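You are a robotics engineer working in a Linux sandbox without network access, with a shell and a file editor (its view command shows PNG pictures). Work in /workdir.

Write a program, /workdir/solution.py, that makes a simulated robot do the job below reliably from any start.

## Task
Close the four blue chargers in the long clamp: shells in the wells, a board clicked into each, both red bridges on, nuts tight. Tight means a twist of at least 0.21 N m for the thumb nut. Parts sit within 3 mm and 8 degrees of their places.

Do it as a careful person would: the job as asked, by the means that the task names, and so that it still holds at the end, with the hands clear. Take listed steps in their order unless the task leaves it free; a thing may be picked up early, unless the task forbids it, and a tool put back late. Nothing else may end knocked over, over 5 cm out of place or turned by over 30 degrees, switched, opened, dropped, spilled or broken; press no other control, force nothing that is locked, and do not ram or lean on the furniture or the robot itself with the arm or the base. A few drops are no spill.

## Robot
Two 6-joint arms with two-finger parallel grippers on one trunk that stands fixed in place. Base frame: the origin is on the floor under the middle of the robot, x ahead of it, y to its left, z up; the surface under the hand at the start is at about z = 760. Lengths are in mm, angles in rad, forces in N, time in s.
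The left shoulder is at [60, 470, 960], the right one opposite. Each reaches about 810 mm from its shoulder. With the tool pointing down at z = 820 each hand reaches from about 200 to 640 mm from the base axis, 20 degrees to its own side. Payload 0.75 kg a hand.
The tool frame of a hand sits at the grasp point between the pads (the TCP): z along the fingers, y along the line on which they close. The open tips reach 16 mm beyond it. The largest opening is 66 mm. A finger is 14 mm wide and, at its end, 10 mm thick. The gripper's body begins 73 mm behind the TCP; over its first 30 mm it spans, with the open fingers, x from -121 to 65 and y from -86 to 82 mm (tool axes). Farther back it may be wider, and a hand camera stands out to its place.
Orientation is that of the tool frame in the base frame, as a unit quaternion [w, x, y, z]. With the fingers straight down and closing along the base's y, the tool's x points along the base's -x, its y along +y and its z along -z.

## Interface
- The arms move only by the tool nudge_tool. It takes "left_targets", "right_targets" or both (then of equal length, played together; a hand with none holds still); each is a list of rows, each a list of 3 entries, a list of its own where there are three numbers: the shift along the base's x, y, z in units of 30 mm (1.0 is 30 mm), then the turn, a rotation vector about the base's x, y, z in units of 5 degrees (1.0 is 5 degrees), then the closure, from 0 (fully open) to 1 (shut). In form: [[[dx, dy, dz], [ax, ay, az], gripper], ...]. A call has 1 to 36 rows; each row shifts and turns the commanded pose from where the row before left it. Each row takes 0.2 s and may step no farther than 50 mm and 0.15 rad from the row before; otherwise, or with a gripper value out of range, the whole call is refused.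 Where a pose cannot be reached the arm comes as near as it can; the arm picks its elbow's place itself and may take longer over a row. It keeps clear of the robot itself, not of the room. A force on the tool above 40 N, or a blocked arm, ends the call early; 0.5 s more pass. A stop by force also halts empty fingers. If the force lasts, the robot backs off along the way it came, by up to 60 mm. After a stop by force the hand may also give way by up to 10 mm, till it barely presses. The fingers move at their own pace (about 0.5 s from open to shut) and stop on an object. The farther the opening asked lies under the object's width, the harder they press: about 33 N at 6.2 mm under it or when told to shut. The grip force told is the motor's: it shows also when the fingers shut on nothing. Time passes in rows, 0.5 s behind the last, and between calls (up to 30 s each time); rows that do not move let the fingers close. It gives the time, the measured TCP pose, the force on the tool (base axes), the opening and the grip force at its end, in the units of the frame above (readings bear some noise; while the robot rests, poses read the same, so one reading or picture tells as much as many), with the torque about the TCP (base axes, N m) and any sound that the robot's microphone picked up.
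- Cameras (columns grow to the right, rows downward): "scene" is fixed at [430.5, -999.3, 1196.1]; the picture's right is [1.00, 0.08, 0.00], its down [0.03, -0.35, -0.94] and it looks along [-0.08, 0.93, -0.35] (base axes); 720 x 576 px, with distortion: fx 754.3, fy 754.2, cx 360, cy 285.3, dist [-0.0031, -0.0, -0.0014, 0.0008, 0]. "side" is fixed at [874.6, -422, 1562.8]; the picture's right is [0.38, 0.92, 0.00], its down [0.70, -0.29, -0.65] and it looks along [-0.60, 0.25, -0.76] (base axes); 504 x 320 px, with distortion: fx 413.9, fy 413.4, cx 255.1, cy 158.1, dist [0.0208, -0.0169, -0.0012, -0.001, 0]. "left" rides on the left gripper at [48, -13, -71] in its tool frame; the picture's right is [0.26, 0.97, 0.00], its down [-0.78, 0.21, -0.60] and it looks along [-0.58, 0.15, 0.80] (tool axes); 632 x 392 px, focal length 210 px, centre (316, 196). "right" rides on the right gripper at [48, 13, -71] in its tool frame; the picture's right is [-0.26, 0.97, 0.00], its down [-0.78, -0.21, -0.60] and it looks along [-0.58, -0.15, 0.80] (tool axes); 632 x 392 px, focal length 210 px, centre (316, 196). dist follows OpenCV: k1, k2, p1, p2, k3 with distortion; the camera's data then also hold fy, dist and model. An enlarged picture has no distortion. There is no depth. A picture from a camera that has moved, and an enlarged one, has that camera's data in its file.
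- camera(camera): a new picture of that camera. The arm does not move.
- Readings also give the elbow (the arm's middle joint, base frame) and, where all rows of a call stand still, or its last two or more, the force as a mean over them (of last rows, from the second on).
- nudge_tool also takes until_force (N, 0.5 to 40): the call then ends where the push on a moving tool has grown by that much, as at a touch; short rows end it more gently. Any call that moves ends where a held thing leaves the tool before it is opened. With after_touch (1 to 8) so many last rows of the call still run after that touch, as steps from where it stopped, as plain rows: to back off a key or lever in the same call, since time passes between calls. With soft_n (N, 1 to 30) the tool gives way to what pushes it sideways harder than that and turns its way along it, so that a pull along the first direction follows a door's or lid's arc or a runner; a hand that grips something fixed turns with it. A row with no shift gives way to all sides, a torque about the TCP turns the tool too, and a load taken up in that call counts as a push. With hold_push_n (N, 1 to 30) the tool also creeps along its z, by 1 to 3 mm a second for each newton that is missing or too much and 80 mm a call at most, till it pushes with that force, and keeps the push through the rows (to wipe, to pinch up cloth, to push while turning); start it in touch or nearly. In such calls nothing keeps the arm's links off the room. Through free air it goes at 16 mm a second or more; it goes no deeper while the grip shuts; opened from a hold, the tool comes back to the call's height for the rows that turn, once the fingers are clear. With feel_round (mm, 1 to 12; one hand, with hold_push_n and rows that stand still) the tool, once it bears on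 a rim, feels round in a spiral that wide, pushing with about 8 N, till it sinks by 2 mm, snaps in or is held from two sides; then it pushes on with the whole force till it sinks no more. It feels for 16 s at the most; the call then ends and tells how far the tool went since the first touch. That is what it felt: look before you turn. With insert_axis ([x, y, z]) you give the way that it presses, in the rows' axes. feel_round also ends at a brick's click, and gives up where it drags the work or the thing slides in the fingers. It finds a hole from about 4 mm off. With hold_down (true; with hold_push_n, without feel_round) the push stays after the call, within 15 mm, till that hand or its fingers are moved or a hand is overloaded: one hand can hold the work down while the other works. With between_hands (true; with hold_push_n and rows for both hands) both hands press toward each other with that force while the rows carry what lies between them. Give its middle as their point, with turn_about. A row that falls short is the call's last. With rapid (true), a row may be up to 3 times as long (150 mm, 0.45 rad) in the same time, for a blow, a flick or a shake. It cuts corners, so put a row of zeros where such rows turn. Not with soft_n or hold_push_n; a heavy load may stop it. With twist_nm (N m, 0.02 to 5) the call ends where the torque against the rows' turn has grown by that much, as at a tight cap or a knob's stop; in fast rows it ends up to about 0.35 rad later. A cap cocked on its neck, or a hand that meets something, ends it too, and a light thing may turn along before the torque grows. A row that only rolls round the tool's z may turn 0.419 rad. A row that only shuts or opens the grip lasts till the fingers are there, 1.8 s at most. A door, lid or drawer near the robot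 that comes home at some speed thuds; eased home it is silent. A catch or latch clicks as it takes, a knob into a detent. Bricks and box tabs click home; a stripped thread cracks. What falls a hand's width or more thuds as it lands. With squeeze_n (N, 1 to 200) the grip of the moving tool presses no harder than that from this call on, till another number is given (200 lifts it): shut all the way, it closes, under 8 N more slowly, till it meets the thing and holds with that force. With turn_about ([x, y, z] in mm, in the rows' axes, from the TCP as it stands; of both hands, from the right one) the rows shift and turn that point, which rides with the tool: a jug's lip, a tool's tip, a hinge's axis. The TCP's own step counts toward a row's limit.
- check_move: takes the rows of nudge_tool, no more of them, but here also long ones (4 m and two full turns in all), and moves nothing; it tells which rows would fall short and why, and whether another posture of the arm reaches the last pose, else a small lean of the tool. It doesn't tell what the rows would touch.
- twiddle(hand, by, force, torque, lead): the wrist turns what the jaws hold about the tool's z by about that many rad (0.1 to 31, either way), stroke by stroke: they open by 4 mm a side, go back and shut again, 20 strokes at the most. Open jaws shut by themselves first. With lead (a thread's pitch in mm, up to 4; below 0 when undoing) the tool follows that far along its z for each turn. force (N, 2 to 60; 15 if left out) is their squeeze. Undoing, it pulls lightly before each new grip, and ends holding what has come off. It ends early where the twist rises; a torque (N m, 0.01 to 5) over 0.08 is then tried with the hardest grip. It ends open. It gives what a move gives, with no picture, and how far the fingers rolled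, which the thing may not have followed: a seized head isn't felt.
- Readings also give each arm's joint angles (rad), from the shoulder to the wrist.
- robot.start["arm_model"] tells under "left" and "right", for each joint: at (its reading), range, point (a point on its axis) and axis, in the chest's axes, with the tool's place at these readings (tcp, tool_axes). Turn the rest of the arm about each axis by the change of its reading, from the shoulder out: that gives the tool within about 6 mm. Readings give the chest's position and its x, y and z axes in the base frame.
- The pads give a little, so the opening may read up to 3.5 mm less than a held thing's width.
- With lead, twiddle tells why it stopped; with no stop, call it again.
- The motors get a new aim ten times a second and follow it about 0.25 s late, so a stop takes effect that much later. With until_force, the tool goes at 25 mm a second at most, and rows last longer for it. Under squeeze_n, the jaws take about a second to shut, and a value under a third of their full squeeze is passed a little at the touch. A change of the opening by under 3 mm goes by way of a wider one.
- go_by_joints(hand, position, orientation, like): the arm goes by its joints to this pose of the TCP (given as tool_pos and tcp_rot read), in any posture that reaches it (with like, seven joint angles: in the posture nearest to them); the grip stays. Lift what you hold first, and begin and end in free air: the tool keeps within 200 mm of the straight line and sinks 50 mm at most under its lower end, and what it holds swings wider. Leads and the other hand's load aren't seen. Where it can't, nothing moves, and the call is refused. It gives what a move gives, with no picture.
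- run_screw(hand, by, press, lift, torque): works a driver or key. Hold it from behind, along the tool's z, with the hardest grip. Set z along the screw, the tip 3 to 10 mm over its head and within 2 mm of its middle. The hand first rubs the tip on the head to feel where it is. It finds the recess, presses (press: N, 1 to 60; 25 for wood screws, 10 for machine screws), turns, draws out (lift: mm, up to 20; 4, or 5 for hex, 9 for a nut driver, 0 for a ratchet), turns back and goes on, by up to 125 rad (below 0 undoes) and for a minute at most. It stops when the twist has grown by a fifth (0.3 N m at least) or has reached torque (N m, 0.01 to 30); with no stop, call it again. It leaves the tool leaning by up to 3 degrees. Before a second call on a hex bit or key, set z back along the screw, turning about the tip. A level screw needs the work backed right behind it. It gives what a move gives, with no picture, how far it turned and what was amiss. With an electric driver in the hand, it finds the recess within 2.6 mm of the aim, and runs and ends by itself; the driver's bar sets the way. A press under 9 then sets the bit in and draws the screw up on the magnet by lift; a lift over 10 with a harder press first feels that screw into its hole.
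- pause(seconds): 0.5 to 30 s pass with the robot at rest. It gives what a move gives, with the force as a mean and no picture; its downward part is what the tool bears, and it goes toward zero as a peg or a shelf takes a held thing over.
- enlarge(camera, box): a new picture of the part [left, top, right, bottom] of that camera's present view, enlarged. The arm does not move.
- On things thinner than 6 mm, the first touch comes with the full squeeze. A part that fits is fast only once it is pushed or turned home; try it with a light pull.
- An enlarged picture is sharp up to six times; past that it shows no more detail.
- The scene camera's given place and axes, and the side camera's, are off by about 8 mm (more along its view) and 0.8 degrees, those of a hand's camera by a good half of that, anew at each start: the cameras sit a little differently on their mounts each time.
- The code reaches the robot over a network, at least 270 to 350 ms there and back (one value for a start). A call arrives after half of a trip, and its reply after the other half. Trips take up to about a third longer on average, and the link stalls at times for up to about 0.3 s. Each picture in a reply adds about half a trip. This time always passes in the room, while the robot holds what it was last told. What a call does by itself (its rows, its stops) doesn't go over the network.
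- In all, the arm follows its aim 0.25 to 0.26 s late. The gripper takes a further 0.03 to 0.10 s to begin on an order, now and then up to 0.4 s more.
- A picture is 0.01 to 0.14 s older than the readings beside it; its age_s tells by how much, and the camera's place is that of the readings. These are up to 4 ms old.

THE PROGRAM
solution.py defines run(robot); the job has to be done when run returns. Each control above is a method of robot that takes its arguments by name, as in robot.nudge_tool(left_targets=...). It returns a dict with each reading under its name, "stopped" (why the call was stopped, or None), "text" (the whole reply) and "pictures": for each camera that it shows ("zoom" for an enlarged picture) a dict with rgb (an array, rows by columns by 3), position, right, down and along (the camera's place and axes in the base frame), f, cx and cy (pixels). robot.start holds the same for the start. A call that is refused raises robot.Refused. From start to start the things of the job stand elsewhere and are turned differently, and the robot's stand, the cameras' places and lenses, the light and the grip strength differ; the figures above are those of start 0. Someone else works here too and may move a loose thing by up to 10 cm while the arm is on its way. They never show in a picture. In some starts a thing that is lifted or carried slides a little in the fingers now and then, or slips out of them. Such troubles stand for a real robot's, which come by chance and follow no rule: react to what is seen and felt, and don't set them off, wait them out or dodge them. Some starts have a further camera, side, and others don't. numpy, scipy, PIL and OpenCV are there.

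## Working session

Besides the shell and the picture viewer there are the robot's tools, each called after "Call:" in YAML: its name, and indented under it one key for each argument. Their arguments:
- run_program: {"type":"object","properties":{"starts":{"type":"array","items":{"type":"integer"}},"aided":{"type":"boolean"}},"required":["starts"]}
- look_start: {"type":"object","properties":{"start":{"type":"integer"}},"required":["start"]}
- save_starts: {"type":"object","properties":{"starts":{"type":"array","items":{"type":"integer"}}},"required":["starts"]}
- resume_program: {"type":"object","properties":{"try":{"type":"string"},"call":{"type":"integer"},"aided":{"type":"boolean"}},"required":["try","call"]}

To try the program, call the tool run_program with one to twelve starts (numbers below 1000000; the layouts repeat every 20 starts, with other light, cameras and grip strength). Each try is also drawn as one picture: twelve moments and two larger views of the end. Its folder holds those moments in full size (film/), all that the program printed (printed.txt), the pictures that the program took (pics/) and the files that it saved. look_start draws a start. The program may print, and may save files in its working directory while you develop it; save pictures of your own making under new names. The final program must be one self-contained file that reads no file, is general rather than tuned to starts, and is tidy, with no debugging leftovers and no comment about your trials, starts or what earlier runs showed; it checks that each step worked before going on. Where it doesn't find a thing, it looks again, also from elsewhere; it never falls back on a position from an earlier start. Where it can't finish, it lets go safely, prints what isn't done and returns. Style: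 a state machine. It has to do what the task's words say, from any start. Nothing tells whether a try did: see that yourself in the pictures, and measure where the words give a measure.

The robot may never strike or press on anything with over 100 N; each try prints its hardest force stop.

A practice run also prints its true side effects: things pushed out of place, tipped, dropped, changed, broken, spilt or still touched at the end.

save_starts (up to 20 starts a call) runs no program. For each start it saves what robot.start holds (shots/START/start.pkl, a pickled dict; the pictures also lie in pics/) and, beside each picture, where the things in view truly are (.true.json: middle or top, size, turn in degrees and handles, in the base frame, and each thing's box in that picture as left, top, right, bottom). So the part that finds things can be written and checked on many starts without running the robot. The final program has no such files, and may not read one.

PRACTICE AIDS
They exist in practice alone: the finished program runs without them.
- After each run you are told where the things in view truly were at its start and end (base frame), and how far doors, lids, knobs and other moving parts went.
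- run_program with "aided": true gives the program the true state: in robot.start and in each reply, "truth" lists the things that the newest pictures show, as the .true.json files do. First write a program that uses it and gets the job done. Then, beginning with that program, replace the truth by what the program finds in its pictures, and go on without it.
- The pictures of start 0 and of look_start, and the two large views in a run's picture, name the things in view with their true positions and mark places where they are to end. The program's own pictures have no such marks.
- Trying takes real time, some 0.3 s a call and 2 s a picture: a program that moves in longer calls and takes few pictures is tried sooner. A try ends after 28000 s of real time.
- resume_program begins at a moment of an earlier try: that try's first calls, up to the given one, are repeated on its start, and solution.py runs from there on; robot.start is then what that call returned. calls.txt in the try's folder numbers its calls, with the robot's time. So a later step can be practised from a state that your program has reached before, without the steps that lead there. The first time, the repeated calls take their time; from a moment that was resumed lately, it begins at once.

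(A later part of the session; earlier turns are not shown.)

```bash
cd /workdir; cat src/50_hand.py src/70_bench.py
```

```text
# ------------------------------------------------------------------ a hand and its camera


class Hand(Arm):
    """An arm with the camera that rides on it."""

    def __init__(self, link, name):
        super().__init__(link, name)
        self.told_mount = invert(self.told) @ Shot(link.robot.start["pictures"][name]).pose
        self.mount = self.told_mount
        self.load = None

    def placing(self, pose):
        """The tool's pose that puts the load at this pose."""
        return pose @ invert(self.load.local)

    def check_hold(self):
        if self.opening < self.load.kind.half[0]:
            part, self.load = self.load, None
            raise Trouble(f"the {part.kind.name} has slipped out of the fingers")

    def holds_askew(self):
        """Whether the load's axis is too far from the wrist's to be turned about it."""
        return lean_of(self.load.local @ DOWN) > 5 or norm(self.load.local[:2, 3]) > 3.5

    def picture(self):
        return self.link.call("camera", camera=self.name)["pictures"][self.name]

    def close_up(self, pixel):
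        """A shot of what lies round this pixel, three times enlarged."""
        x, y = np.clip(pixel, [105, 65], [525, 325]).astype(int).tolist()
        reply = self.link.call("enlarge", camera=self.name, box=[x - 105, y - 65, x + 105, y + 65])
        return self.develop(reply["pictures"]["zoom"])

    def develop(self, picture):
        shot = Shot(picture)
        shot.hand, shot.joints = self, self.joints_at(shot.pose @ invert(self.told_mount))
        self.situate(shot)
        for body in finger_corners(self.opening):
            shot.cover(carry(shot.tool, body))
        return shot

    def situate(self, shot):
        shot.tool = self.pose_at(shot.joints + self.offsets)
        shot.pose = shot.tool @ self.mount

    def find_mount(self, pictures):
        """How the camera truly sits on the hand, from the fingers in these pictures."""
        shot = Shot(pictures[0])
        shot.rgb = np.mean([60 * np.log(p["rgb"] + np.float32(10)) for p in pictures], axis=0)
        shot.pose = self.told_mount
        model = finger_outline(self.opening)
        moves = moves_about(shot.pose, span(10, 1), span(10, 1), span(20, 2), [0], [0], [0])
        tool = shot.search(model, np.eye(4), moves)
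        fit = shot.fit(model, tool, shot.pose, [3, 3, 6, 0.25, 0.25, 0.25], expected=np.eye(4))
        return fit._replace(pose=invert(fit.pose) @ self.told_mount)


class Atlas:
    """A Kalman filter over both arms' joint offsets, their cameras' mounts and the two fixtures' places."""

    SLOTS = {"right": np.arange(12), "left": np.arange(12, 24), "clamp": np.arange(24, 27), "tray": np.arange(27, 30)}
    OFFSET_SPREAD = [1.0, 1.0, 1.0, 2.5, 2.5, 2.5]
    FIT_SPREAD = [0.3, 0.3, 0.4, 0.1, 0.15, 0.05]
    DRIFT = 0.1     # degrees of offset that a radian of joint travel may bring

    def __init__(self, hands):
        self.hands, self.known, self.seen_at = hands, set(), {}
        self.state = np.zeros(30)
        self.spread = np.diag(np.square((self.OFFSET_SPREAD + [3, 3, 6, 0.25, 0.25, 0.25]) * 2 + [100, 100, 30] * 2))

    def pose(self, fixture, state=None):
        x, y, yaw = (self.state if state is None else state)[self.SLOTS[fixture.name]]
        return shift(x, y, TABLE + fixture.height) @ turn(z=yaw)

    def reset(self, slots, values, covariance):
        self.state[slots] = values
        self.spread[slots], self.spread[:, slots] = 0, 0
        self.spread[np.ix_(slots, slots)] = covariance
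        self.publish()

    def set_mount(self, hand, fit):
        self.reset(self.SLOTS[hand.name][6:], as_vector(invert(hand.told_mount) @ fit.pose), invert(fit.information))

    def set_place(self, fixture, pose):
        self.reset(self.SLOTS[fixture.name], [*pose[:2, 3], heading(pose)], np.diag(np.square([60, 60, 20])))
        self.known.add(fixture)

    def loosen(self, fixture):
        """Allows for a loose fixture's having been nudged."""
        slots = self.SLOTS[fixture.name]
        self.spread[slots, slots] += np.square([3, 3, 1.5])

    def publish(self):
        for hand in self.hands:
            own = self.state[self.SLOTS[hand.name]]
            hand.offsets, hand.mount = np.radians(own[:6]), hand.told_mount @ as_pose(own[6:])

    def linearise(self, shot, fixture, pose, state):
        """How far from the given pose the fixture should appear in the shot, and the slopes of that."""
        hand, slots = shot.hand, self.SLOTS[shot.hand.name]

        def apparent(values):
            camera = hand.pose_at(shot.joints + np.radians(values[slots[:6]])) @ hand.told_mount
            camera = camera @ as_pose(values[slots[6:]])
            return as_vector(invert(pose) @ shot.pose @ invert(camera) @ self.pose(fixture, values))

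        here, slopes = apparent(state), np.zeros((6, 30))
        for slot in (*slots, *self.SLOTS[fixture.name]):
            slopes[:, slot] = (apparent(state + 0.01 * np.eye(30)[slot]) - here) / 0.01
        return here, slopes

    def doubt(self, shot, fixture):
        """The covariance of where the fixture will appear in the shot."""
        slots = self.SLOTS[shot.hand.name][:6]
        travel = abs(shot.joints - self.seen_at.get(shot.hand.name, shot.joints)).sum()
        self.spread[slots, slots] += self.DRIFT ** 2 * travel
        self.seen_at[shot.hand.name] = shot.joints
        slopes = self.linearise(shot, fixture, self.pose(fixture), self.state)[1]
        return slopes @ self.spread @ slopes.T + np.diag(np.square(self.FIT_SPREAD))

    def learn(self, shot, fixture, fit):
        """Takes in a fit of the fixture, unless it is too far from what was expected."""
        noise = 4 * invert(fit.information) + np.diag(np.square(self.FIT_SPREAD))
        state = self.state
        for _ in range(3):
            here, slopes = self.linearise(shot, fixture, fit.pose, state)
            surprise = slopes @ (state - self.state) - here
            weights = invert(slopes @ self.spread @ slopes.T + noise)
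            gain = self.spread @ slopes.T @ weights
            state = self.state + gain @ surprise
        if surprise @ weights @ surprise > 60:
            return False
        self.state, self.spread = state, self.spread - gain @ slopes @ self.spread
        self.publish()
        shot.hand.situate(shot)
        return True


# ------------------------------------------------------------------ what lies where

PLAY_IN_GRIP = (0.4, 5, 5, 8, 0.4, 0.6)     # between the pads a part can slide and swivel


def shows(shot, kind, fit, least_support):
    """Whether a fitted outline has the edges, the hole and the colour of its kind."""
    if fit.support < least_support or fit.count < 0.3 * len(kind.outline):
        return False
    if kind.hole is not None and shot.fit(kind.hole, fit.pose, fit.pose, [0.1] * 6, reaches=(2,)).support < 0.5:
        return False
    patches = carry(fit.pose, lattice(span(2, 1), np.add.outer([kind.patch, -kind.patch], span(2, 1)).ravel(), [0]))
    colours = kind.colour(sample(shot.rgb, shot.project(patches)) + 1)[shot.sees(patches)]
    return bool(np.sum(colours + 0.4) >= 0)


def by_prongs(shot, pose):
    """A held shell's pose, corrected by the prongs' heads where they show on its floor; they tell its swivel best."""
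    heads, eye = PRONG_HEADS[:, :3], carry(invert(pose), shot.eye)
    at_rim = heads + (eye - heads) * heads[:, 2:] / (heads[:, 2:] - eye[2])
    prongs = PRONG_HEADS[np.all(abs(at_rim[:, :2]) < [7, 13], axis=1)]
    if len(prongs) < 9:
        return pose
    close = shot.hand.close_up(shot.project(pose[:3, 3]))
    close.uncover()
    better = close.fit(SHELL_RIM, pose, pose, PLAY_IN_GRIP, reaches=(6, 4)).pose
    better = close.search(prongs, better, moves_about(better, [0], [0], [0], span(8, 0.25), span(1, 0.5), [0]))
    better = close.fit(np.vstack([SHELL_RIM, prongs]), better, better, PLAY_IN_GRIP, reaches=(4, 3)).pose
    return better if close.fit(prongs, better, better, [0.01] * 6, reaches=(2,)).support > 0.5 else pose


class Bench:
    """What is known of the fixtures and the parts, kept up from the hands' pictures."""

    def __init__(self, hands):
        self.atlas = Atlas(hands)
        self.parts = [Part(pocket.kind, TRAY, pocket.local) for pocket in TRAY_POCKETS]
        self.fitted = []        # the parts that are in their final places
        self.spots = []         # places on the mat, each with how far round it the mat is bare

    def frame_of(self, carrier):
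        if isinstance(carrier, Hand):
            return carrier.pose
        return self.atlas.pose(carrier) if carrier else np.eye(4)

    def pose(self, part):
        return self.frame_of(part.carrier) @ part.local

    def place(self, part, carrier, pose):
        part.carrier, part.local = carrier, invert(self.frame_of(carrier)) @ pose

    def pick_up(self, part, hand, pose):
        """Books a part as held; the pads draw it to their middle and square it up."""
        self.place(part, hand, pose)
        x, _, z = part.local[:3, 3]
        axis = part.local[:3, 2]
        part.local = shift(x, 0, z) @ turn(y=np.degrees(np.arctan2(-axis[0], -axis[2]))) @ invert(ACROSS)
        hand.load = part

    def put_down(self, hand, carrier, pose):
        self.place(hand.load, carrier, pose)
        hand.load = None

    def located(self, part):
        return part.carrier not in (CLAMP, TRAY) or part.carrier in self.atlas.known

    def still_at(self, part, pose):
        return self.located(part) and norm(gap(pose, self.pose(part))[:3]) < 20

    def occupant(self, seat):
        return next((part for part in self.parts if part.kind is seat.kind and part.carrier is seat.carrier
                     and norm(part.local[:2, 3] - seat.local[:2, 3]) < 20), None)

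    def spares(self, seat):
        """The parts whose place is known and that may be brought to a seat; one that sits badly in it comes first."""
        if not self.located(seat):
            return []
        parts = [part for part in self.parts if part.kind is seat.kind and part not in self.fitted and self.located(part)]
        return [self.occupant(seat)] if self.occupant(seat) else parts

    def blocks(self, *left_out):
        blocks = [fixture.body(self.atlas.pose(fixture)) for fixture in self.atlas.known]
        if CLAMP in self.atlas.known:
            clamp = self.atlas.pose(CLAMP)
            blocks += [block(clamp @ shift(y=y), POST_HALF, 0, STUD_TOP) for y in POSTS]
            blocks.append(block(clamp, TAB_HALF, -CLAMP.height, TAB_HEIGHT - CLAMP.height))
        return blocks + [part.kind.body(self.pose(part)) for part in self.parts
                         if part not in left_out and self.located(part)]

    def outline(self, fixture):
        if fixture is CLAMP:
            return CLAMP.outline
        return np.vstack([TRAY.outline] + [
            placed(pocket.local, pocket.kind.outline[::2]) if self.occupant(pocket)
            else placed(shift(*pocket.local[:2, 3]), EMPTY_POCKETS[pocket.kind]) for pocket in TRAY_POCKETS])

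    def observe(self, shot):
        """Learns from the fixtures in a shot. The tray is loose: if it does not show where it was, it is sought anew."""
        for fixture in (CLAMP, TRAY):
            if fixture in self.atlas.known and self.follow(shot, fixture):
                continue
            if fixture is TRAY:
                self.atlas.known.discard(TRAY)
            self.discover(shot, fixture)

    def follow(self, shot, fixture):
        """Fits a fixture near its known place; false if enough of it is in view and does not fit."""
        expected = self.atlas.pose(fixture)
        outline = shot.exposed(self.outline(fixture), expected, self.blocks())
        if len(shot.visible(outline, expected)) < 50:
            return True
        doubt = self.atlas.doubt(shot, fixture)
        x, y, z, _, _, yaw = np.clip(2.5 * np.sqrt(np.diag(doubt)), [6, 6, 0, 0, 0, 0], [28, 28, 8, 0, 0, 3])
        step = max(x, y, 12) / 12
        moves = moves_about(expected, span(x, step), span(y, step), span(z, 4), [0], [0], span(yaw, 1.5))
        pose = shot.search(outline, expected, moves, width=1.5 * step ** 0.5)
        fit = shot.fit(outline, pose, expected, 4 * doubt, reaches=(7, 5, 3, 2), expected=expected)
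        return fit.support > 0.6 and self.atlas.learn(shot, fixture, fit)

    def discover(self, shot, fixture):
        outline, fits = self.outline(fixture), []
        for pose in matches(shot, fixture, np.arange(-42, 43, 6), 2):
            moves = moves_about(pose, span(8, 2.6), span(24, 3), span(20, 10), [0], [0], span(3, 3))
            pose = shot.search(outline, pose, moves, width=2.5)
            fits.append(shot.fit(outline, pose, pose, [20, 20, 15, 3, 3, 5], reaches=(10, 7, 5, 3, 2)))
        ends = lattice([0], [-fixture.half[1], fixture.half[1]], [0])
        fits = [fit for fit in fits if fit.support > 0.8 and fit.count > 0.6 * len(fixture.outline)
                and shot.sees(carry(fit.pose, ends)).any()]
        if not fits:
            return False
        fit = max(fits, key=lambda fit: fit.support * fit.count)
        if fixture not in self.atlas.known:
            self.atlas.set_place(fixture, fit.pose)
        return self.atlas.learn(shot, fixture, fit)

    def measure(self, shot, kind, expected, reach, spread, part, least_support):
        """The pose of a part that is within reach of where it is expected, or None."""
        edges = shot.exposed(kind.edges(carry(invert(expected), shot.eye)), expected, self.blocks(part))
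        moves = moves_about(expected, span(reach, 1), span(reach, 1), [0], [0], [0], span(min(reach, 6), 3))
        fit = shot.fit(edges, shot.search(edges, expected, moves), expected, spread, expected=expected)
        return fit.pose if shows(shot, kind, fit, least_support) else None

    def confirm(self, shot, part, reach, spread):
        """Corrects a resting part's pose from the shot; tells whether it is there."""
        pose = self.measure(shot, part.kind, self.pose(part), reach, spread, part, part.kind.least_support)
        if pose is not None:
            self.place(part, part.carrier, pose)
        return pose is not None

    def confirm_load(self, shot):
        """Corrects how the load lies between the pads; tells whether it is seen."""
        hand, kind, expected = shot.hand, shot.hand.load.kind, self.pose(shot.hand.load)
        shot.uncover()
        shot.cover(carry(shot.tool, finger_corners(hand.opening)[hand.side < 0]), margin=0.5)
        edges, pivot = kind.edges(carry(invert(expected), shot.eye)), expected @ shift(z=-6)
        moves = moves_about(pivot, [0], span(max(kind.half[1] / 3, 10), 1), span(16, 1), span(20, 4), [0], [0])
        fit = shot.fit(edges, shot.search(edges, expected, moves), pivot, PLAY_IN_GRIP, expected=expected)
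        if len(kind.foot) and carry(invert(fit.pose), shot.eye)[1] > 28:
            edges = np.vstack([edges, kind.foot])
            fit = shot.fit(edges, fit.pose, pivot, PLAY_IN_GRIP, reaches=(7, 4, 3, 2), expected=expected)
        seen = shows(shot, kind, fit, kind.least_support)
        if seen:
            self.place(hand.load, hand, by_prongs(shot, fit.pose) if kind is SHELL else fit.pose)
        return seen

    def recount(self, shot, kind):
        """Adds the parts of a kind that the shot shows in pockets that were thought empty."""
        for pocket in TRAY_POCKETS:
            if pocket.kind is kind and TRAY in self.atlas.known and not self.occupant(pocket):
                if self.measure(shot, kind, self.pose(pocket), 2, [1, 1, 0.5, 0.5, 0.5, 2], None, 0.7) is not None:
                    self.parts.append(Part(kind, TRAY, pocket.local))

    def spot(self, shot, kind):
        """Adds the bridges or nuts that the shot shows on the table."""
        yaws, spread = (np.arange(-90, 90, 7.5), [8, 8, 1, 1, 1, 6]) if kind is BRIDGE else ([0], [6, 6, 1, 6, 6, 0.1])
        for pose in matches(shot, kind, yaws, 4):
            if clearance([pose[:3, 3]], self.blocks()) > 8.5:
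                pose = self.measure(shot, kind, pose, 8, spread, None, 0.75)
                if pose is not None and clearance([pose[:3, 3]], self.blocks()) > 8.5:
                    self.parts.append(Part(kind, None, pose))

    def take_stock(self, shot):
        """Adds the loose parts and the bare places that the shot shows."""
        for kind in (BRIDGE, NUT):
            self.spot(shot, kind)
        rgb, seen = plan_view(shot, 0)
        bare = seen & (rgb[..., 1] > 1.2 * rgb[..., 0]) & (rgb[..., 1] > rgb[..., 2]) & (PLAN_X > 190)[:, None]
        room = cv2.distanceTransform(bare.astype(np.uint8), cv2.DIST_L2, 5) * CELL
        self.spots += [(PLAN_X[i], PLAN_Y[j], room[i, j]) for i, j in np.argwhere(room > 40) if i % 10 == j % 10 == 0]
```

```bash
cd /workdir; head -c 5000 runs/036_start203/trace.txt; echo ...; grep -c . runs/036_start203/trace.txt; grep Trouble runs/036_start203/trace.txt | sed 's/^ *[0-9]* *//' | sort | uniq -c
```

```text
[10] == 6 shell right cost 0 tilt 0 along 0 from (368 -170 822) to clamp (0 101 26)
[12]    confirm p9 shell True s1.00/46 moved (0.2 0.1 0.3 -0.1 0.0 0.1) at (27.2 -89.9 33.3) 
[23]    lower n11 met=False [0.3 0.0 z9.9 F3] [-1.0 -1.2 z5.6 F3] [-1.4 -1.6 z3.5 F0] [-0.3 -0.4 z3.3 F0] [1.1 1.9 z3.2 F2] [0.1 1.2 z2.7 F2] [0.8 0.0 z0.7 F3]
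[29]    load p10 True s0.76/47 slid (0.3 2.9 4.1 5.1 0.0 -0.1) w19.3 
[34]    lower n4 met=True [0.0 0.5 z38.0 F2] [-0.3 -0.3 z33.9 F2] [0.2 -0.2 z30.9 F3] [-0.3 0.0 z30.0 F8]
[36] Trouble: the shell stopped 20 mm over its seat.
[38]    load p11 True s0.71/47 slid (0.4 0.3 0.9 0.5 0.0 -0.1) w19.3 
[45]    lower n7 met=True [0.3 -1.1 z47.8 F2] [-0.2 1.0 z40.8 F2] [-1.1 0.5 z35.6 F2] [-1.3 -0.2 z31.8 F2] [-0.9 -0.2 z31.6 F4] [-0.3 -0.4 z31.1 F7] [0.9 -0.5 z29.8 F10]
[47] Trouble: the shell stopped 20 mm over its seat.
[49]    load p12 True s0.65/47 slid (-0.1 0.2 -0.1 0.7 0.0 -0.2) w19.3 
[55]    lower n6 met=True [-0.9 0.8 z47.0 F2] [-0.9 1.2 z41.0 F3] [-1.1 -1.2 z34.9 F2] [-0.4 -0.6 z32.6 F2] [0.1 -0.0 z29.9 F4] [0.3 -0.0 z29.7 F11]
[57] Trouble: the shell stopped 20 mm over its seat.
[59]    load p13 True s0.65/47 slid (0.2 0.2 0.1 -0.1 0.0 -0.2) w19.3 
[64]    lower n5 met=True [-0.4 -0.4 z45.9 F3] [-0.9 -0.5 z39.8 F2] [-0.8 -0.1 z35.0 F3] [-0.2 0.3 z32.2 F3] [-0.0 0.5 z31.9 F8]
[65] Trouble: the shell stopped 22 mm over its seat.
[67]    load p14 True s0.66/47 slid (-0.3 0.2 0.3 0.2 -0.0 -0.1) w19.3 
[72]    lower n5 met=True [0.6 -1.9 z45.0 F3] [0.3 -0.5 z38.3 F2] [-0.1 -0.5 z35.3 F3] [-0.7 0.2 z32.8 F3] [-0.3 0.1 z31.5 F10]
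[73] Trouble: the shell stopped 22 mm over its seat.
[75]    load p15 True s0.64/47 slid (0.2 -0.2 -0.3 -0.0 0.0 -0.0) w19.3 
[81]    lower n6 met=True [0.7 1.5 z44.8 F2] [-0.3 0.5 z38.2 F3] [-0.6 0.0 z35.0 F1] [-0.3 -0.5 z31.5 F3] [0.9 0.0 z30.0 F6] [0.8 -0.1 z29.9 F9]
[82] Trouble: the shell stopped 20 mm over its seat.
[84]    load p16 True s0.65/47 slid (0.1 -0.1 0.1 -0.0 0.0 -0.0) w19.3 
[89]    lower n5 met=True [-1.6 1.0 z46.6 F2] [-1.5 -0.9 z39.2 F2] [-1.3 -1.4 z34.6 F3] [0.7 -0.6 z32.6 F2] [0.6 -0.6 z30.2 F9]
[90] Trouble: the shell stopped 20 mm over its seat.
[92]    load p17 True s0.64/47 slid (-0.1 0.2 0.2 0.2 -0.0 -0.1) w19.3 
[97]    lower n5 met=True [0.3 0.9 z47.2 F3] [0.3 -0.6 z39.7 F3] [-0.5 0.8 z35.8 F2] [-0.1 0.9 z32.7 F3] [1.1 0.6 z32.2 F11]
[97] Trouble: the shell stopped 22 mm over its seat.
[99]    load p18 True s0.67/47 slid (0.2 -0.2 -0.0 -0.2 -0.0 0.0) w19.3 
[105]    lower n6 met=True [0.5 -1.2 z43.4 F3] [0.6 -0.7 z37.9 F2] [0.5 -0.4 z33.6 F3] [-0.1 0.2 z31.9 F6] [0.9 0.6 z30.5 F6] [0.9 0.4 z30.4 F8]
[107] Trouble: the shell stopped 20 mm over its seat.
[109]    load p19 True s0.63/47 slid (-0.1 0.1 0.1 0.2 -0.0 -0.1) w19.3 
[115]    lower n6 met=True [-1.0 -0.7 z46.1 F4] [-0.8 -0.2 z40.6 F3] [-0.3 -0.5 z34.5 F2] [0.4 0.1 z32.4 F2] [0.6 0.1 z30.3 F4] [0.8 0.1 z30.1 F13]
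[117] Trouble: the shell stopped 20 mm over its seat.
[119]    load p20 True s0.64/47 slid (-0.1 0.0 -0.0 0.1 0.0 -0.1) w19.3 
[125]    lower n6 met=True [-0.7 0.4 z46.4 F3] [-0.7 0.1 z39.8 F2] [-0.5 -0.3 z34.8 F2] [-0.5 -0.0 z32.6 F2] [-0.0 0.0 z30.5 F6] [0.2 0.0 z30.4 F10]
[126] Trouble: the shell stopped 20 mm over its seat.
[128]    load p21 True s0.65/47 slid (0.2 0.1 -0.4 -0.3 -0.0 0.0) w19.3 
[132]    lower n4 met=True [1.0 -0.1 z45.2 F2] [-0.5 -0.5 z37.7 F3] [-0.3 -0.0 z34.1 F3] [-0.2 0.2 z32.2 F8]
[132] Trouble: the shell stopped 22 mm over its seat.
[134]    load p22 True s0.66/47 slid (-0.1 -0.1 0.2 0.2 -0.0 0.0) w19.3 
[139]    lower n5 met=True [-0.5 -1.6 z44.2 F2] [0.2 -1.0 z37.8 F3] [-0.0 -0.2 z35.0 F2] [-0.5 0.4 z32.4 F3] [-0.2 0.3 z31.6 F8]
[141] Trouble: the shell stopped 22 mm over its seat.
[143]    load p23 True s0.64/47 slid (-0.2 -0.0 0.0 0.1 -0.0 -0.0) w19.3 
[148]    lower n5 met=True [-1.2 -0.1 z46.5 F3] [-0.7 -0.6 z39.8 F3] [-1.2 -0.4 z35.1 F2] [-0.9 0.1 z31.8 F3] [-0.5 0.1 z31.5 F8]
[149] Trouble: the shell stopped 21 mm over its seat.
[151]    load p24 True s0.64/47 slid (-0.0 -0.1 0.2 0.0 -0.0 0.0) w19.3 
[157]    lower n6 met=True [-2.1 -0.4 z44.9 F3] [-1.2 -0.8 z38.1 F4] [-1.5 -0.8 z34.4 F2] [0.4 0.2 z31.8 F3] [0.2 -0.1 z30.7 F6] [0.5 0.0 z30.5 F13]
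[159] Trouble: the shell stopped 21 mm over its seat.
[161]    load p25 True s0.64/47 slid (0.2 0.3 -0.0 -0.3 0.0 -0.0) w19.3 
[165]    lower n4 met=True [1.7 0.6 z47.0 F3] [0.8 0.7 z40.4 F2] [-0.8 -0.5 z35.8 F2] [0.1 -0.0 z32.5 F9]
[165] Trouble: the shell stopped 23 mm over its seat.
[167]    load p26 True s0.63/47 slid (-0.1 -0.0 -0.1 0.3 0.0 -0.1) w19.3 
[172]    lower n5 met=True [-0.0 -0.7 z44.6 F3] [-0.4 -0.8 z38.7 F2] [-1.3 -0.8 z34.0 F2] [-1.5 -0.2 z32.5 F6] [-1.0 -0.2 z32.4 F8]
[172] Trouble: the shell stopped 22 mm over its seat.
[174]    load p27 True s0.65/47 slid (-0.0 0.5 -0.2 0.2 -0.0 -0.0) w19.3 
[180]    lower n6 met=True [1.2 0.2 z43.4 F3] [-0.1 -0.2 z37.0 F2] [-0.4 -0.6 z33.2 F2] [-0.0 0.1 z31.2 F4] [0.9 0.2 z30.0 F7] [1.1 0.2 z29.9 F10]
[182] Trouble: the shel...
315
      1 [107] Trouble: the shell stopped 20 mm over its seat.
      1 [117] Trouble: the shell stopped 20 mm over its seat.
      1 [126] Trouble: the shell stopped 20 mm over its seat.
      1 [132] Trouble: the shell stopped 22 mm over its seat.
      1 [141] Trouble: the shell stopped 22 mm over its seat.
      1 [149] Trouble: the shell stopped 21 mm over its seat.
      1 [159] Trouble: the shell stopped 21 mm over its seat.
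      1 [165] Trouble: the shell stopped 23 mm over its seat.
      1 [172] Trouble: the shell stopped 22 mm over its seat.
      1 [182] Trouble: the shell stopped 20 mm over its seat.
      1 [192] Trouble: the shell stopped 21 mm over its seat.
      1 [199] Trouble: the shell stopped 23 mm over its seat.
      1 [207] Trouble: the shell stopped 21 mm over its seat.
      1 [217] Trouble: the shell stopped 20 mm over its seat.
      1 [226] Trouble: the shell stopped 20 mm over its seat.
      1 [233] Trouble: the shell stopped 23 mm over its seat.
      1 [245] Trouble: the shell stopped 21 mm over its seat.
      1 [254] Trouble: the shell stopped 20 mm over its seat.
      1 [264] Trouble: the shell stopped 20 mm over its seat.
      1 [283] Trouble: the shell stopped 20 mm over its seat.
      1 [292] Trouble: the shell stopped 20 mm over its seat.
      1 [300] Trouble: the shell stopped 21 mm over its seat.
      1 [309] Trouble: the shell stopped 21 mm over its seat.
      1 [316] Trouble: the shell stopped 23 mm over its seat.
      1 [329] Trouble: the shell stopped 20 mm over its seat.
      1 [339] Trouble: the shell stopped 21 mm over its seat.
      1 [348] Trouble: the shell stopped 21 mm over its seat.
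      1 [357] Trouble: the shell stopped 20 mm over its seat.
      1 [367] Trouble: the shell stopped 20 mm over its seat.
      1 [36] Trouble: the shell stopped 20 mm over its seat.
      1 [376] Trouble: the shell stopped 22 mm over its seat.
      1 [385] Trouble: the shell stopped 20 mm over its seat.
      1 [392] Trouble: the shell stopped 22 mm over its seat.
      1 [401] Trouble: the shell stopped 20 mm over its seat.
      1 [408] Trouble: the shell stopped 22 mm over its seat.
      1 [418] Trouble: the shell stopped 20 mm over its seat.
      1 [425] Trouble: the shell stopped 22 mm over its seat.
      1 [434] Trouble: the shell stopped 20 mm over its seat.
      1 [444] Trouble: the shell stopped 20 mm over its seat.
      1 [456] Trouble: the shell stopped 20 mm over its seat.
      1 [463] Trouble: the shell stopped 22 mm over its seat.
      1 [470] Trouble: the shell stopped 21 mm over its seat.
      1 [479] Trouble: the shell stopped 20 mm over its seat.
      1 [47] Trouble: the shell stopped 20 mm over its seat.
      1 [487] Trouble: the shell stopped 21 mm over its seat.
      1 [497] Trouble: the shell stopped 20 mm over its seat.
      1 [509] Trouble: the shell stopped 20 mm over its seat.
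      1 [518] Trouble: the shell stopped 21 mm over its seat.
      1 [527] Trouble: the shell stopped 20 mm over its seat.
      1 [534] Trouble: the shell stopped 22 mm over its seat.
      1 [547] Trouble: the shell stopped 20 mm over its seat.
      1 [563] Trouble: the shell stopped 20 mm over its seat.
      1 [572] Trouble: the shell stopped 20 mm over its seat.
      1 [578] Trouble: the shell stopped 22 mm over its seat.
      1 [57] Trouble: the shell stopped 20 mm over its seat.
      1 [587] Trouble: the shell stopped 20 mm over its seat.
      1 [596] Trouble: the shell stopped 22 mm over its seat.
      1 [607] Trouble: the shell stopped 21 mm over its seat.
      1 [614] Trouble: the shell stopped 22 mm over its seat.
      1 [626] Trouble: the shell stopped 20 mm over its seat.
      1 [641] Trouble: the shell stopped 21 mm over its seat.
      1 [650] Trouble: the shell stopped 20 mm over its seat.
      1 [657] Trouble: the shell stopped 22 mm over its seat.
      1 [65] Trouble: the shell stopped 22 mm over its seat.
      1 [675] Trouble: the shell stopped 20 mm over its seat.
      1 [686] Trouble: the shell stopped 20 mm over its seat.
      1 [697] Trouble: the shell stopped 20 mm over its seat.
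      1 [705] Trouble: the shell stopped 22 mm over its seat.
      1 [713] Trouble: the shell stopped 21 mm over its seat.
      1 [723] Trouble: the shell stopped 22 mm over its seat.
      1 [733] Trouble: the shell stopped 21 mm over its seat.
      1 [739] Trouble: the shell stopped 22 mm over its seat.
      1 [73] Trouble: the shell stopped 22 mm over its seat.
      1 [748] Trouble: the shell stopped 20 mm over its seat.
      1 [758] Trouble: the shell stopped 21 mm over its seat.
      1 [768] Trouble: the shell stopped 20 mm over its seat.
      1 [775] Trouble: the shell stopped 22 mm over its seat.
      1 [784] Trouble: the shell stopped 21 mm over its seat.
      1 [794] Trouble: the shell stopped 21 mm over its seat.
      1 [804] Trouble: the shell stopped 20 mm over its seat.
      1 [813] Trouble: the shell stopped 22 mm over its seat.
      1 [822] Trouble: the shell stopped 20 mm over its seat.
      1 [82] Trouble: the shell stopped 20 mm over its seat.
      1 [837] Trouble: the shell stopped 20 mm over its seat.
      1 [847] Trouble: the shell stopped 20 mm over its seat.
      1 [854] Trouble: the shell stopped 23 mm over its seat.
      1 [868] Trouble: the shell stopped 21 mm over its seat.
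      1 [877] Trouble: the shell stopped 20 mm over its seat.
      1 [886] Trouble: the shell stopped 20 mm over its seat.
      1 [896] Trouble: the shell stopped 20 mm over its seat.
      1 [904] Trouble: the shell stopped 21 mm over its seat.
      1 [90] Trouble: the shell stopped 20 mm over its seat.
      1 [913] Trouble: the shell stopped 21 mm over its seat.
      1 [921] Trouble: the shell stopped 21 mm over its seat.
      1 [929] Trouble: the shell stopped 23 mm over its seat.
      1 [937] Trouble: the shell stopped 21 mm over its seat.
      1 [946] Trouble: the shell stopped 21 mm over its seat.
      1 [955] Trouble: the shell stopped 21 mm over its seat.
      1 [965] Trouble: the shell stopped 21 mm over its seat.
      1 [97] Trouble: the shell stopped 22 mm over its seat.
```

```bash
cd /workdir; cat dev/s17.py; cat dev/v1.py; cat dev/ck.py; cat dev/s12.py; cat src/40_shapes.py
```

```text
"""insertions: where the foot was when it reached the mouth, and the outcome"""
import re,glob,sys,numpy as np
PR=[(0,0),(0,0),(.9,0),(-.9,0),(0,2),(0,-2),(1.8,0),(-1.8,0)]
kind,where=sys.argv[1:3]
for f in sorted(sum((glob.glob(f'runs/{a}*/trace.txt') for a in sys.argv[3:]),[])):
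    L=open(f).read().split('\n'); out=[]
    for j,l in enumerate(L):
        if '==' in l:
            if out: print(f[5:8],f[14:17],h[4][0],h[8],*out)
            h=l.split(); k=0; out=[]; on=h[3]==kind and f'to {where}' in l
        if 'lower' in l and on and (' load ' in L[j-1] or 'zoom' in L[j-1]):
            s=np.array(re.findall(r'\[(\S+) (\S+) z(\S+) F(-?\d+)',l),float); m=re.search(r'stopped (\d+)',L[j+1]); p=np.array(PR[k%8])*(1 if h[4]=='right' else -1); k+=1
            out.append(f'X{m.group(1)}({s[max(-2,-len(s)),0]+p[0]:.1f},{s[max(-2,-len(s)),1]+p[1]:.1f})' if m else f'ok({s[max(-3,-len(s)),0]+p[0]:.1f},{s[max(-3,-len(s)),1]+p[1]:.1f})')
    if out: print(f[5:8],f[14:17],h[4][0],h[8],*out)
import sys; sys.path.insert(0,'/workdir/dev')
from mont import *
ims=[]
run=sys.argv[1]
for n in sys.argv[2:]:
    im=cv2.imread(f'/workdir/runs/{run}/p{int(n):03d}.png')[60:240,220:440]
    ims.append(cv2.resize(im,None,fx=2.3,fy=2.3,interpolation=cv2.INTER_CUBIC))
mont(ims,'/workdir/tmp/m.png',3,labels=sys.argv[2:])
"""offline access to a run's checkpoints"""
import sys,glob,pickle
sys.path.insert(0,'/workdir/dev')
from mont import mont
_OFF=1
exec(''.join(open(f).read() for f in sorted(glob.glob('/workdir/src/*.py'))+['/workdir/dev/trace.py','/workdir/dev/harness.py']))
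class _S: n=0; log=[0]; live=True; moved=False
SPY=_S()
from lib import draw, truth, plot
class Run:
    def __init__(s,name):
        s.dir='/workdir/runs/'+name; s.log=pickle.load(open(s.dir+'/log.pkl','rb')); s.points=pickle.load(open(s.dir+'/points.pkl','rb'))
        s.pics={int(p['file'][1:-4]):(i,c) for i,(n,k,r) in enumerate(s.log) for c,p in r['pictures'].items()}
    def pic(s,n):
        i,c=s.pics[n]; p=dict(s.log[i][2]['pictures'][c]); p['rgb']=cv2.imread(f"{s.dir}/{p['file']}")[:,:,::-1]; return p
    def job(s,call,latest=None):
        key=max((k for k in s.points if k[0]<=call),key=lambda k:(k[0],k[1]!="choose"))
        class R: Refused=Exception; start=s.log[0][2]
        job=Job.__new__(Job); job.link=Link(R()); _restore(job,s.points[key]); job.key=key; job.bench.__dict__.setdefault('spots',[])
        job.link.latest=[r for _,_,r in s.log[:(latest or call)+1] if 'right_tool_pos' in r][-1]; return job
    def shot(s,n,observe=True):
        i,c=s.pics[n]; job=s.job(i-1,i); c=s.log[i][1].get('camera',c); hand=getattr(job,c); shot=hand.develop(s.pic(n))
        observe and job.bench.observe(shot)
        return job,shot
def ortho(shot,pose,half,k=12):
    xs,ys=np.arange(-half[0],half[0],1/k),np.arange(-half[1],half[1],1/k)
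    P=lattice(xs,ys,[0]).reshape(len(xs),len(ys),3); px=shot.project(carry(pose,P)).astype(np.float32)
    im=cv2.remap(shot.rgb,px,None,cv2.INTER_CUBIC); return np.ascontiguousarray(np.clip(im,0,255).astype(np.uint8)[:,:,::-1])
from scipy.optimize import least_squares
def sizefit(shot,P,make,half,blocks=(),reach=2.5):
    x=np.r_[0,0,0,half]
    for it in range(3):
        pose=lambda x:P@shift(x[0],x[1])@turn(z=x[2])
        m=make(half); base=placed(pose(x),rescale(m,half,x[3:])); ok=shot.sees(base[:,:3])&in_sight(base[:,:3],shot.eye,blocks)
        if ok.mean()<.7: return None
        found,across,trust=shot.measure(base[ok],reach)
        res=lambda x:((shot.project(placed(pose(x),rescale(m,half,x[3:]))[ok,:3])-found)*across).sum(1)*trust
        x=least_squares(res,x,loss='soft_l1',f_scale=.4).x
    return np.r_[x,np.sqrt(np.mean(res(x)**2))]
def rescale(m,h0,h1):
    m=m.copy(); m[:,:2]*=np.array(h1)/h0; return m
import pickle,sys,numpy as np
np.set_printoptions(precision=2,suppress=True,linewidth=200)
n,a,b=sys.argv[1],int(sys.argv[2]),int(sys.argv[3])
log=pickle.load(open(f'runs/{n}/log.pkl','rb'))
for i in range(a,min(b+1,len(log))):
    name,k,r=log[i]
    if 'right_tool_pos' not in r: continue
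    rows=k.get('right_targets')
    d=f"n{len(rows)} g{rows[-1][2]:.1f}" if rows else name[:7]
    T=[t for t in r.get('truth',[]) if abs(t['centre'][0]-r['right_tool_pos'][0])<12 and abs(t['centre'][1]-r['right_tool_pos'][1])<50 and 'clamp' not in t['name']]
    s=' '.join(f"{t['name'][-5:-3]}{t['centre'][0]%100:.0f},{-t['centre'][1]%100:.0f},{t['centre'][2]%100:.0f}y{t['yaw']:.0f}t{t['tilt']}" for t in T)
    print(i,d,*r['right_tool_pos'],'q%.2f'%r['right_joint angles'][-1],'w',r['right_width'],r['right_finger_force'],'F',*r['right_contact_force'],'T',*r['right_ft_torque'],r.get('heard') or '',s)
# ------------------------------------------------------------------ shapes
# Each thing has its origin in the middle of its top face and its length along y.

TABLE = 760.0


def finger_outline(opening):
    """The fingers' edges as a hand's own camera sees them, in the tool frame."""
    tip, heel, front = np.array([4.9, 0.08, 14.79]), np.array([-1.36, 0.08, 14.79]), np.array([8.0, 2.19, 15.76])
    edges = np.vstack([line(front, front + [6.18, 12.99, -30], 20, GREEN), line(heel, tip, 4, GREEN),
                       line(heel + [-16.38, 4.59, -45], heel, 20, GREEN)])
    edges[:, 1] += opening / 2
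    return np.vstack([edges, edges * [1, -1, 1, -1, 1, -1, 1, 1, 1]])


def finger_corners(opening):
    finger = np.array([[8, 0, 16], [8, 2.2, 16], [-1.4, 0, 15], [-1.4, 2.2, 15], [14, 15, -14], [24, 5, -42],
                       [24, 36, -42], [-34, 7, -75], [-34, 45, -75]]) + [0, opening / 2, 0]
    return finger, finger * [1, -1, 1]


def hand_surface(opening):
    """Points on the fingers and on the undersides of their rail, the camera and the motor."""
    fingers = [np.linspace(a, b, 8) for finger in finger_corners(opening) for a, b in combinations(finger, 2)]
    return np.vstack([*fingers, lattice(span(32, 8), span(88, 8), [-73]), lattice(span(16, 8) + 50, span(32, 8), [-68]),
                      lattice(span(36, 9) - 86, span(45, 9), [-92])])


def paleness(rgb):
    red, green, _ = np.moveaxis(rgb, -1, 0)
    return np.clip(np.minimum((red / green - 0.78) / 0.1, (1.6 - red / green) / 0.1), -1, 1)


def blueness(rgb):
    _, green, blue = np.moveaxis(rgb, -1, 0)
    return np.clip((blue / green - 1.25) / 0.15, -1, 1)


def redness(rgb):
    red, green, blue = np.moveaxis(rgb, -1, 0)
    return np.clip((red / np.maximum(green, blue) - 1.35) / 0.25, -1, 1)


def brassiness(rgb):
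    red, _, blue = np.moveaxis(rgb, -1, 0)
    return np.minimum(paleness(rgb), np.maximum((red / blue - 1.05) / 0.1, (blue > 215) - 1))


def tray_colours(rgb):
    return np.maximum(paleness(rgb), blueness(rgb))


@dataclass(eq=False)
class Kind:
    name: str
    half: tuple             # half its width and length
    height: float
    outline: np.ndarray     # the edges of its top face
    colour: object          # gives 1 for its colour and -1 for others
    patch: float = 0.0      # how far along y from the middle that colour shows
    bite: float = 0.0       # how far the fingertips go under its top
    spins: tuple = (0,)     # turns about z that leave it the same
    hole: np.ndarray = None
    foot: tuple = ()        # lower edges that the camera of the holding hand sees
    skirt: float = 0.0      # how far down the sides look like the top face
    play: tuple = (6, 6, 0.7, 0.7, 0.7, 5)     # how far its pose may be from where it was last seen
    least_support: float = 0.55                 # the share of its outline that a picture must bear out

    @property
    def opening(self):
        return 2 * self.half[0] + 13

    def edges(self, eye):
        """The outline as seen from a place in the thing's frame: a skirt in view shows by its lower edge."""
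        edges = self.outline.copy()
        near = np.cross(eye - edges[:, :3], edges[:, 3:6])[:, 2] > 0
        edges[near & ~edges[:, 6:].any(1), 2] -= self.skirt
        return edges

    def body(self, pose):
        return block(pose, self.half, -self.height, -0.5)


WELLS, POSTS, POCKETS = (101.0, 29.0, -29.0, -101.0), (65.0, -65.0), (-90.0, -30.0, 30.0, 90.0)
POST_HALF, STUD_TOP, TAB_HALF, TAB_HEIGHT = (4.5, 4.5), 50.5, (13.0, 160.0), 7.0

CLAMP = Kind("clamp", (30.1, 135.0), 35.5, np.vstack(
    [rectangle((30.1, 135.0), 0, 5, RED)] + [placed(shift(y=y), stadium((12.45, 21.05), 0, 3.5, -RED)) for y in WELLS]),
    paleness)
TRAY = Kind("tray", (52.7, 125.2), 29.0, rectangle((52.7, 125.2), 0, 5, RED), tray_colours)
SHELL = Kind("shell", (10.0, 19.0), 57.0, stadium((8.55, 17.95), 0, 2, -BLUE), blueness, patch=15, bite=22,
             foot=stadium((9.8, 19.2), -39.5, 1.5, (BLUE - RED) / 2)[18:27])
SHELL_RIM = np.vstack([SHELL.outline, stadium((9.85, 19.1), 0, 1.5, ANY_CHANGE)])
PRONG_HEADS = np.vstack([placed(shift(y=y), rectangle((2.9, 0.55), -38, 0.7, RED)) for y in (-6.35, 6.35)])
SOCKET = rectangle((2.55, 6.2), 0, 1.2, -GREEN)
BASE_PLATE = rectangle((7.05, 15.3), -39, 1.5, 2 * GREEN - RED - BLUE)
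BOARD = Kind("board", (7.95, 18.2), 40.0, np.vstack([stadium((7.9, 18.1), 0, 2.5, ANY_CHANGE), SOCKET]), paleness,
             patch=12, bite=16, hole=SOCKET, foot=BASE_PLATE[BASE_PLATE[:, 1] > 10], skirt=3.4)
SQUARE_HOLE, ROUND_HOLE = rectangle((5.55, 5.55), 0, 2.5, -RED), stadium((4.05, 4.05), 0, 1.5, -RED)
BRIDGE = Kind("bridge", (11.0, 53.9), 14.0, np.vstack([rectangle((11.0, 53.9), 0, 3, (RED - GREEN) / 2), SQUARE_HOLE]),
              redness, patch=45, bite=12, spins=(0, 180), least_support=0.75)
NUT = Kind("nut", (14.0, 14.0), 16.0, np.vstack([stadium((13.4, 13.4), 0, 2.5, ANY_CHANGE), ROUND_HOLE]),
           brassiness, patch=9, bite=13, spins=tuple(range(0, 360, 15)), hole=ROUND_HOLE,
           play=(6, 6, 1, 8, 8, 0.1))
EMPTY_POCKETS = {SHELL: stadium((11.15, 20.5), 0, 4, -RED), BOARD: rectangle((7.2, 17.8), 0, 4, -RED)}


@dataclass(eq=False)
class Part:
    """A part, at a pose in the frame of what carries it: a fixture, a hand or (None) the table."""
    kind: Kind
    carrier: object
    local: np.ndarray


@dataclass(eq=False)
class Seat(Part):
    """A place for a part, which it enters at a depth above its end; it may stop short by the leeway."""
    depth: float
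    leeway: float = 3.5


RIM, CAP_TOP = 26.0, 29.0     # heights of a seated shell and of its clicked board over the clamp
SHELL_SEATS = [Seat(SHELL, CLAMP, shift(0, y, RIM), 17, leeway=5) for y in WELLS]
BOARD_SEATS = [Seat(BOARD, CLAMP, shift(0, y, CAP_TOP), 38, leeway=19) for y in WELLS]
BRIDGE_SEATS = [Seat(BRIDGE, CLAMP, shift(0, y, CAP_TOP + BRIDGE.height), 22) for y in POSTS]
NUT_SEATS = [Seat(NUT, CLAMP, shift(0, y, CAP_TOP + BRIDGE.height + NUT.height), 7, leeway=9.5) for y in POSTS]
JOB = SHELL_SEATS + BOARD_SEATS + BRIDGE_SEATS + NUT_SEATS
TRAY_POCKETS = ([Seat(SHELL, TRAY, shift(27, y, 33), 15) for y in POCKETS]
                + [Seat(BOARD, TRAY, shift(-27, y, 21.8), 18) for y in POCKETS])
RESTS = TRAY_POCKETS + SHELL_SEATS[:1] + [Seat(BRIDGE, TRAY, shift(0, y, BRIDGE.height), 0) for y in (-95, -60, 0, 60, 95)]
```

```bash
cd /workdir; ls runs/036_start203 | head; ls runs/036_start203/pics | head -20; head -40 runs/036_start203/calls.txt | cut -c1-150; cat src/30_pictures.py
```

```text
calls.txt
film
film.png
log.pkl
p001.png
p002.png
p003.png
p004.png
p005.png
p006.png
000_left.json
000_left.png
000_right.json
000_right.png
000_scene.json
000_scene.png
000_side.json
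000_side.png
003_left.json
003_left.png
007_right.json
007_right.png
009_right.json
009_right.png
012_right.json
012_right.png
015_right.json
015_right.png
036_right.json
036_right.png
1 1.0 s go_by_joints
2 4.2 s nudge_tool
3 4.5 s camera
4 8.1 s go_by_joints
5 10.5 s nudge_tool
6 10.8 s camera
7 12.8 s nudge_tool
8 13.1 s camera
9 17.2 s nudge_tool
10 17.6 s camera
11 24.8 s nudge_tool
12 25.1 s camera
13 27.0 s nudge_tool
14 28.4 s nudge_tool
15 29.9 s nudge_tool
16 31.3 s nudge_tool
17 32.7 s nudge_tool
18 34.1 s nudge_tool
19 35.6 s nudge_tool
20 37.0 s nudge_tool
21 38.4 s nudge_tool
22 39.9 s nudge_tool
23 41.3 s nudge_tool
24 42.9 s nudge_tool
25 44.3 s nudge_tool
26 45.8 s nudge_tool
27 47.2 s nudge_tool
28 52.6 s nudge_tool
29 53.0 s camera
30 54.6 s nudge_tool
31 56.0 s nudge_tool
32 57.4 s nudge_tool
33 58.9 s nudge_tool
34 60.3 s nudge_tool
35 61.7 s nudge_tool
36 63.1 s nudge_tool
37 64.6 s nudge_tool
38 64.9 s camera
39 66.7 s nudge_tool
40 68.1 s nudge_tool
# ------------------------------------------------------------------ pictures and outlines
# An outline is an array with one row for each sample of an edge: its point, its tangent, and
# the mix of colours that rises toward the inside (on the tangent's left, seen from the camera).

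RED, GREEN, BLUE = np.eye(3)
ANY_CHANGE = np.zeros(3)


def outline(points, tangents, colour):
    return np.c_[points, tangents, np.tile(colour, (len(points), 1))]


def line(start, end, count, colour):
    start, way = np.array(start, float), np.subtract(end, start)
    along = (np.arange(count)[:, None] + 1.0) / (count + 1)
    return outline(start + way * along, np.tile(way / norm(way), (count, 1)), colour)


def rectangle(half, z, spacing, colour):
    corners = [np.array([sx * half[0], sy * half[1], z]) for sx, sy in ((-1, -1), (1, -1), (1, 1), (-1, 1))]
    return np.vstack([line(a, b, max(int(norm(b - a) / spacing), 2), colour)
                      for a, b in zip(corners, corners[1:] + corners[:1])])


def stadium(half, z, spacing, colour):
    """An oblong along y with round ends; with equal halves, a circle."""
    radius, straight = half[0], half[1] - half[0]
    count = int(np.pi * radius / spacing) + 1
    angle = (np.arange(count) + 0.5) / count * np.pi
    cos, sin = np.cos(angle), np.sin(angle)
    end = outline(np.c_[radius * cos, straight + radius * sin, z + 0 * cos], np.c_[-sin, cos, 0 * cos], colour)
    if straight > 0:
        side = line((radius, -straight, z), (radius, straight, z), int(2 * straight / spacing), colour)
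        end = np.vstack([side, end])
    return np.vstack([end, placed(turn(z=180), end)])


def placed(pose, edges):
    return np.c_[carry(pose, edges[:, :3]), edges[:, 3:6] @ pose[:3, :3].T, edges[:, 6:]]


Block = namedtuple("Block", "pose half")


def block(pose, half, low, high):
    return Block(pose @ shift(z=(low + high) / 2), np.array([*half, (high - low) / 2]))


def corners(body):
    return carry(body.pose, lattice(*[(-half, half) for half in body.half]))


def clearance(points, blocks):
    """The least distance from the points to the blocks; negative inside one."""
    least = np.inf
    for pose, half in blocks:
        beyond = abs(carry(invert(pose), points)) - half
        least = min(least, (norm(np.maximum(beyond, 0), axis=1) + np.minimum(beyond.max(1), 0)).min())
    return least


def in_sight(points, eye, blocks):
    """Which points no block hides from the eye."""
    clear = np.ones(len(points), bool)
    for pose, half in blocks:
        back = invert(pose)
        start, way = carry(back, points), carry(back, eye) - carry(back, points) + 1e-9
        crossings = np.stack([(-half - start) / way, (half - start) / way])
        enter, leave = crossings.min(0).max(1), crossings.max(0).min(1)
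        clear &= (enter > leave) | (leave < 0) | (enter > 1)
    return clear


def sample(image, pixels):
    pixels = np.asarray(pixels, np.float32)
    flat = pixels.reshape(len(pixels), -1, 2)
    values = cv2.remap(image, flat, None, cv2.INTER_LINEAR, borderMode=cv2.BORDER_REPLICATE)
    return values.reshape(pixels.shape[:-1] + image.shape[2:])


Fit = namedtuple("Fit", "pose support count information")


class Shot:
    """One picture, with the pose of its camera and the part of it that the fingers leave free."""

    def __init__(self, picture):
        axes = np.transpose([picture["right"], picture["down"], picture["along"]])
        self.pose = frame(picture["position"], axes)
        self.focal, self.centre = picture["f"], np.array([picture["cx"], picture["cy"]]) - 0.5
        self.rgb = picture["rgb"].astype(np.float32)
        self.free = np.zeros(self.rgb.shape[:2], np.float32)
        self.uncover()

    @property
    def eye(self):
        return self.pose[:3, 3]

    def project(self, points):
        ahead = carry(invert(self.pose), points)
        depth = ahead[..., 2:]
        return np.where(depth > 5, ahead[..., :2] / np.maximum(depth, 5) * self.focal + self.centre, -1e4)

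    def sees(self, points):
        return sample(self.free, self.project(points)) > 0.9

    def uncover(self):
        self.free[3:-3, 3:-3] = 1

    def cover(self, points, margin=3):
        """Marks the convex body with these corner points as hiding what lies behind it."""
        hull = cv2.convexHull(self.project(points).round().astype(np.int32))
        cv2.fillConvexPoly(self.free, hull, 0)
        cv2.polylines(self.free, [hull], True, 0, int(2 * margin * self.focal / 210) + 1)

    def traces(self, edges):
        """Pixels of the samples, and the unit steps across them toward the inside."""
        pixels = self.project(edges[:, :3])
        along = self.project(edges[:, :3] + 0.05 * edges[:, 3:6]) - pixels
        along /= norm(along, axis=1, keepdims=True) + 1e-12
        return pixels, along @ [[0, -1], [1, 0]]

    def rise(self, edges, pixels, across, width):
        """How steeply each edge's colour rises at these pixels, given as (edge, candidate, 2)."""
        step = across[:, None] * width
        change = sample(self.rgb, pixels + step) - sample(self.rgb, pixels - step)
        colours = edges[:, None, 6:]
        return np.where(colours.any(2), (change * colours).sum(2), norm(change, axis=2) / 2)

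    def measure(self, edges, reach):
        """Where the picture's edges lie within reach of the samples, and how far each is trusted."""
        pixels, across = self.traces(edges)
        offsets = span(reach + 1, 0.5)
        probes = pixels[:, None] + offsets[:, None] * across[:, None]
        sideways = (across @ [[0, 1], [-1, 0]])[:, None]
        rise = sum(self.rise(edges, probes + k * sideways, across, 0.75) for k in (-1, 0, 1)) / 3
        before, here, after = rise[:, :-2], rise[:, 1:-1], rise[:, 2:]
        merit = np.where((here >= before) & (here > after), here * np.exp(-0.5 * (offsets[1:-1] / reach) ** 2), -1)
        best = np.arange(len(edges)), merit.argmax(1)
        bend = np.minimum(before[best] - 2 * here[best] + after[best], -1e-6)
        offset = offsets[1:-1][best[1]] + 0.25 * np.clip((before[best] - after[best]) / bend, -1, 1)
        trust = np.where(merit[best] > 3, np.minimum(here[best] / 15, 1), 0)
        return pixels + offset[:, None] * across, across, trust

    def exposed(self, model, pose, blocks):
        """The part of an outline that no block hides when it lies at this pose."""
        return model[in_sight(carry(pose, model[:, :3]), self.eye, blocks)]

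    def visible(self, model, pose):
        edges = placed(pose, model)
        return edges[self.sees(edges[:, :3])] if len(edges) else edges

    def lengths(self, edges):
        """How much edge in the picture each sample stands for."""
        return np.minimum(norm(np.gradient(self.project(edges[:, :3]), axis=0), axis=1), 8)

    def search(self, model, pose, moves, width=1.5):
        """Of the poses move @ pose, the one whose outline lies best on the picture's edges."""
        edges = self.visible(model, pose)
        if len(edges) < 8:
            return pose
        along = np.cumsum(self.lengths(edges))
        edges = edges[np.unique(np.searchsorted(along, np.linspace(0, along[-1], 100)))]
        pixels = self.project((edges[:, :3] @ moves[:, :3, :3].reshape(-1, 3).T).reshape(len(edges), -1, 3)
                              + moves[:, :3, 3])
        rise = self.rise(edges, pixels, self.traces(edges)[1], width) * sample(self.free, pixels)
        return moves[np.clip(rise, -10, 30).sum(0).argmax()] @ pose

    def fit(self, model, pose, pivot, spread, reaches=(4, 3, 2), expected=None):
        """Fits a pose to the edges, as a shift and turn of the expected one in the pivot's frame."""
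        expected = pose if expected is None else expected
        prior = np.linalg.inv(spread if np.ndim(spread) == 2 else np.diag(np.square(spread, dtype=float)))
        support, edges, information = 0.0, [], np.zeros((6, 6))
        for reach in reaches:
            edges = self.visible(model, pose)
            if len(edges) < 6:
                return Fit(pose, 0.0, 0, prior)
            found, across, trust = self.measure(edges, reach)
            points = carry(invert(pose), edges[:, :3])
            for _ in range(4):
                ahead = carry(invert(self.pose) @ pose, points)
                miss = ((self.project(carry(pose, points)) - found) * across).sum(1)
                slope = np.c_[across, -(across * ahead[:, :2]).sum(1) / ahead[:, 2]] * self.focal / ahead[:, 2:]
                slope = slope @ (invert(self.pose) @ pivot)[:3, :3]
                slope = np.c_[slope, np.radians(np.cross(carry(invert(pivot) @ pose, points), slope))]
                weight = trust / (1 + (miss / (0.25 * reach)) ** 2)
                information = slope.T @ (slope * weight[:, None])
                strayed = as_vector(invert(pivot) @ pose @ invert(expected) @ pivot)
                step = np.linalg.solve(information + prior, slope.T @ (weight * miss) + prior @ strayed)
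                pose = pivot @ as_pose(-step) @ invert(pivot) @ pose
            support = float(np.average(trust * (abs(miss) < 1.0), weights=self.lengths(edges)))
        return Fit(pose, support, len(edges), information + prior)


def moves_about(pivot, *axes):
    """All combinations of these shifts along x, y, z and turns about them, in the pivot's frame."""
    steps = lattice(*axes)
    moves = np.tile(np.eye(4), (len(steps), 1, 1))
    moves[:, :3, 3] = steps[:, :3]
    moves[:, :3, :3] = Rotation.from_rotvec(steps[:, 3:], degrees=True).as_matrix()
    return pivot @ moves @ invert(pivot)
```

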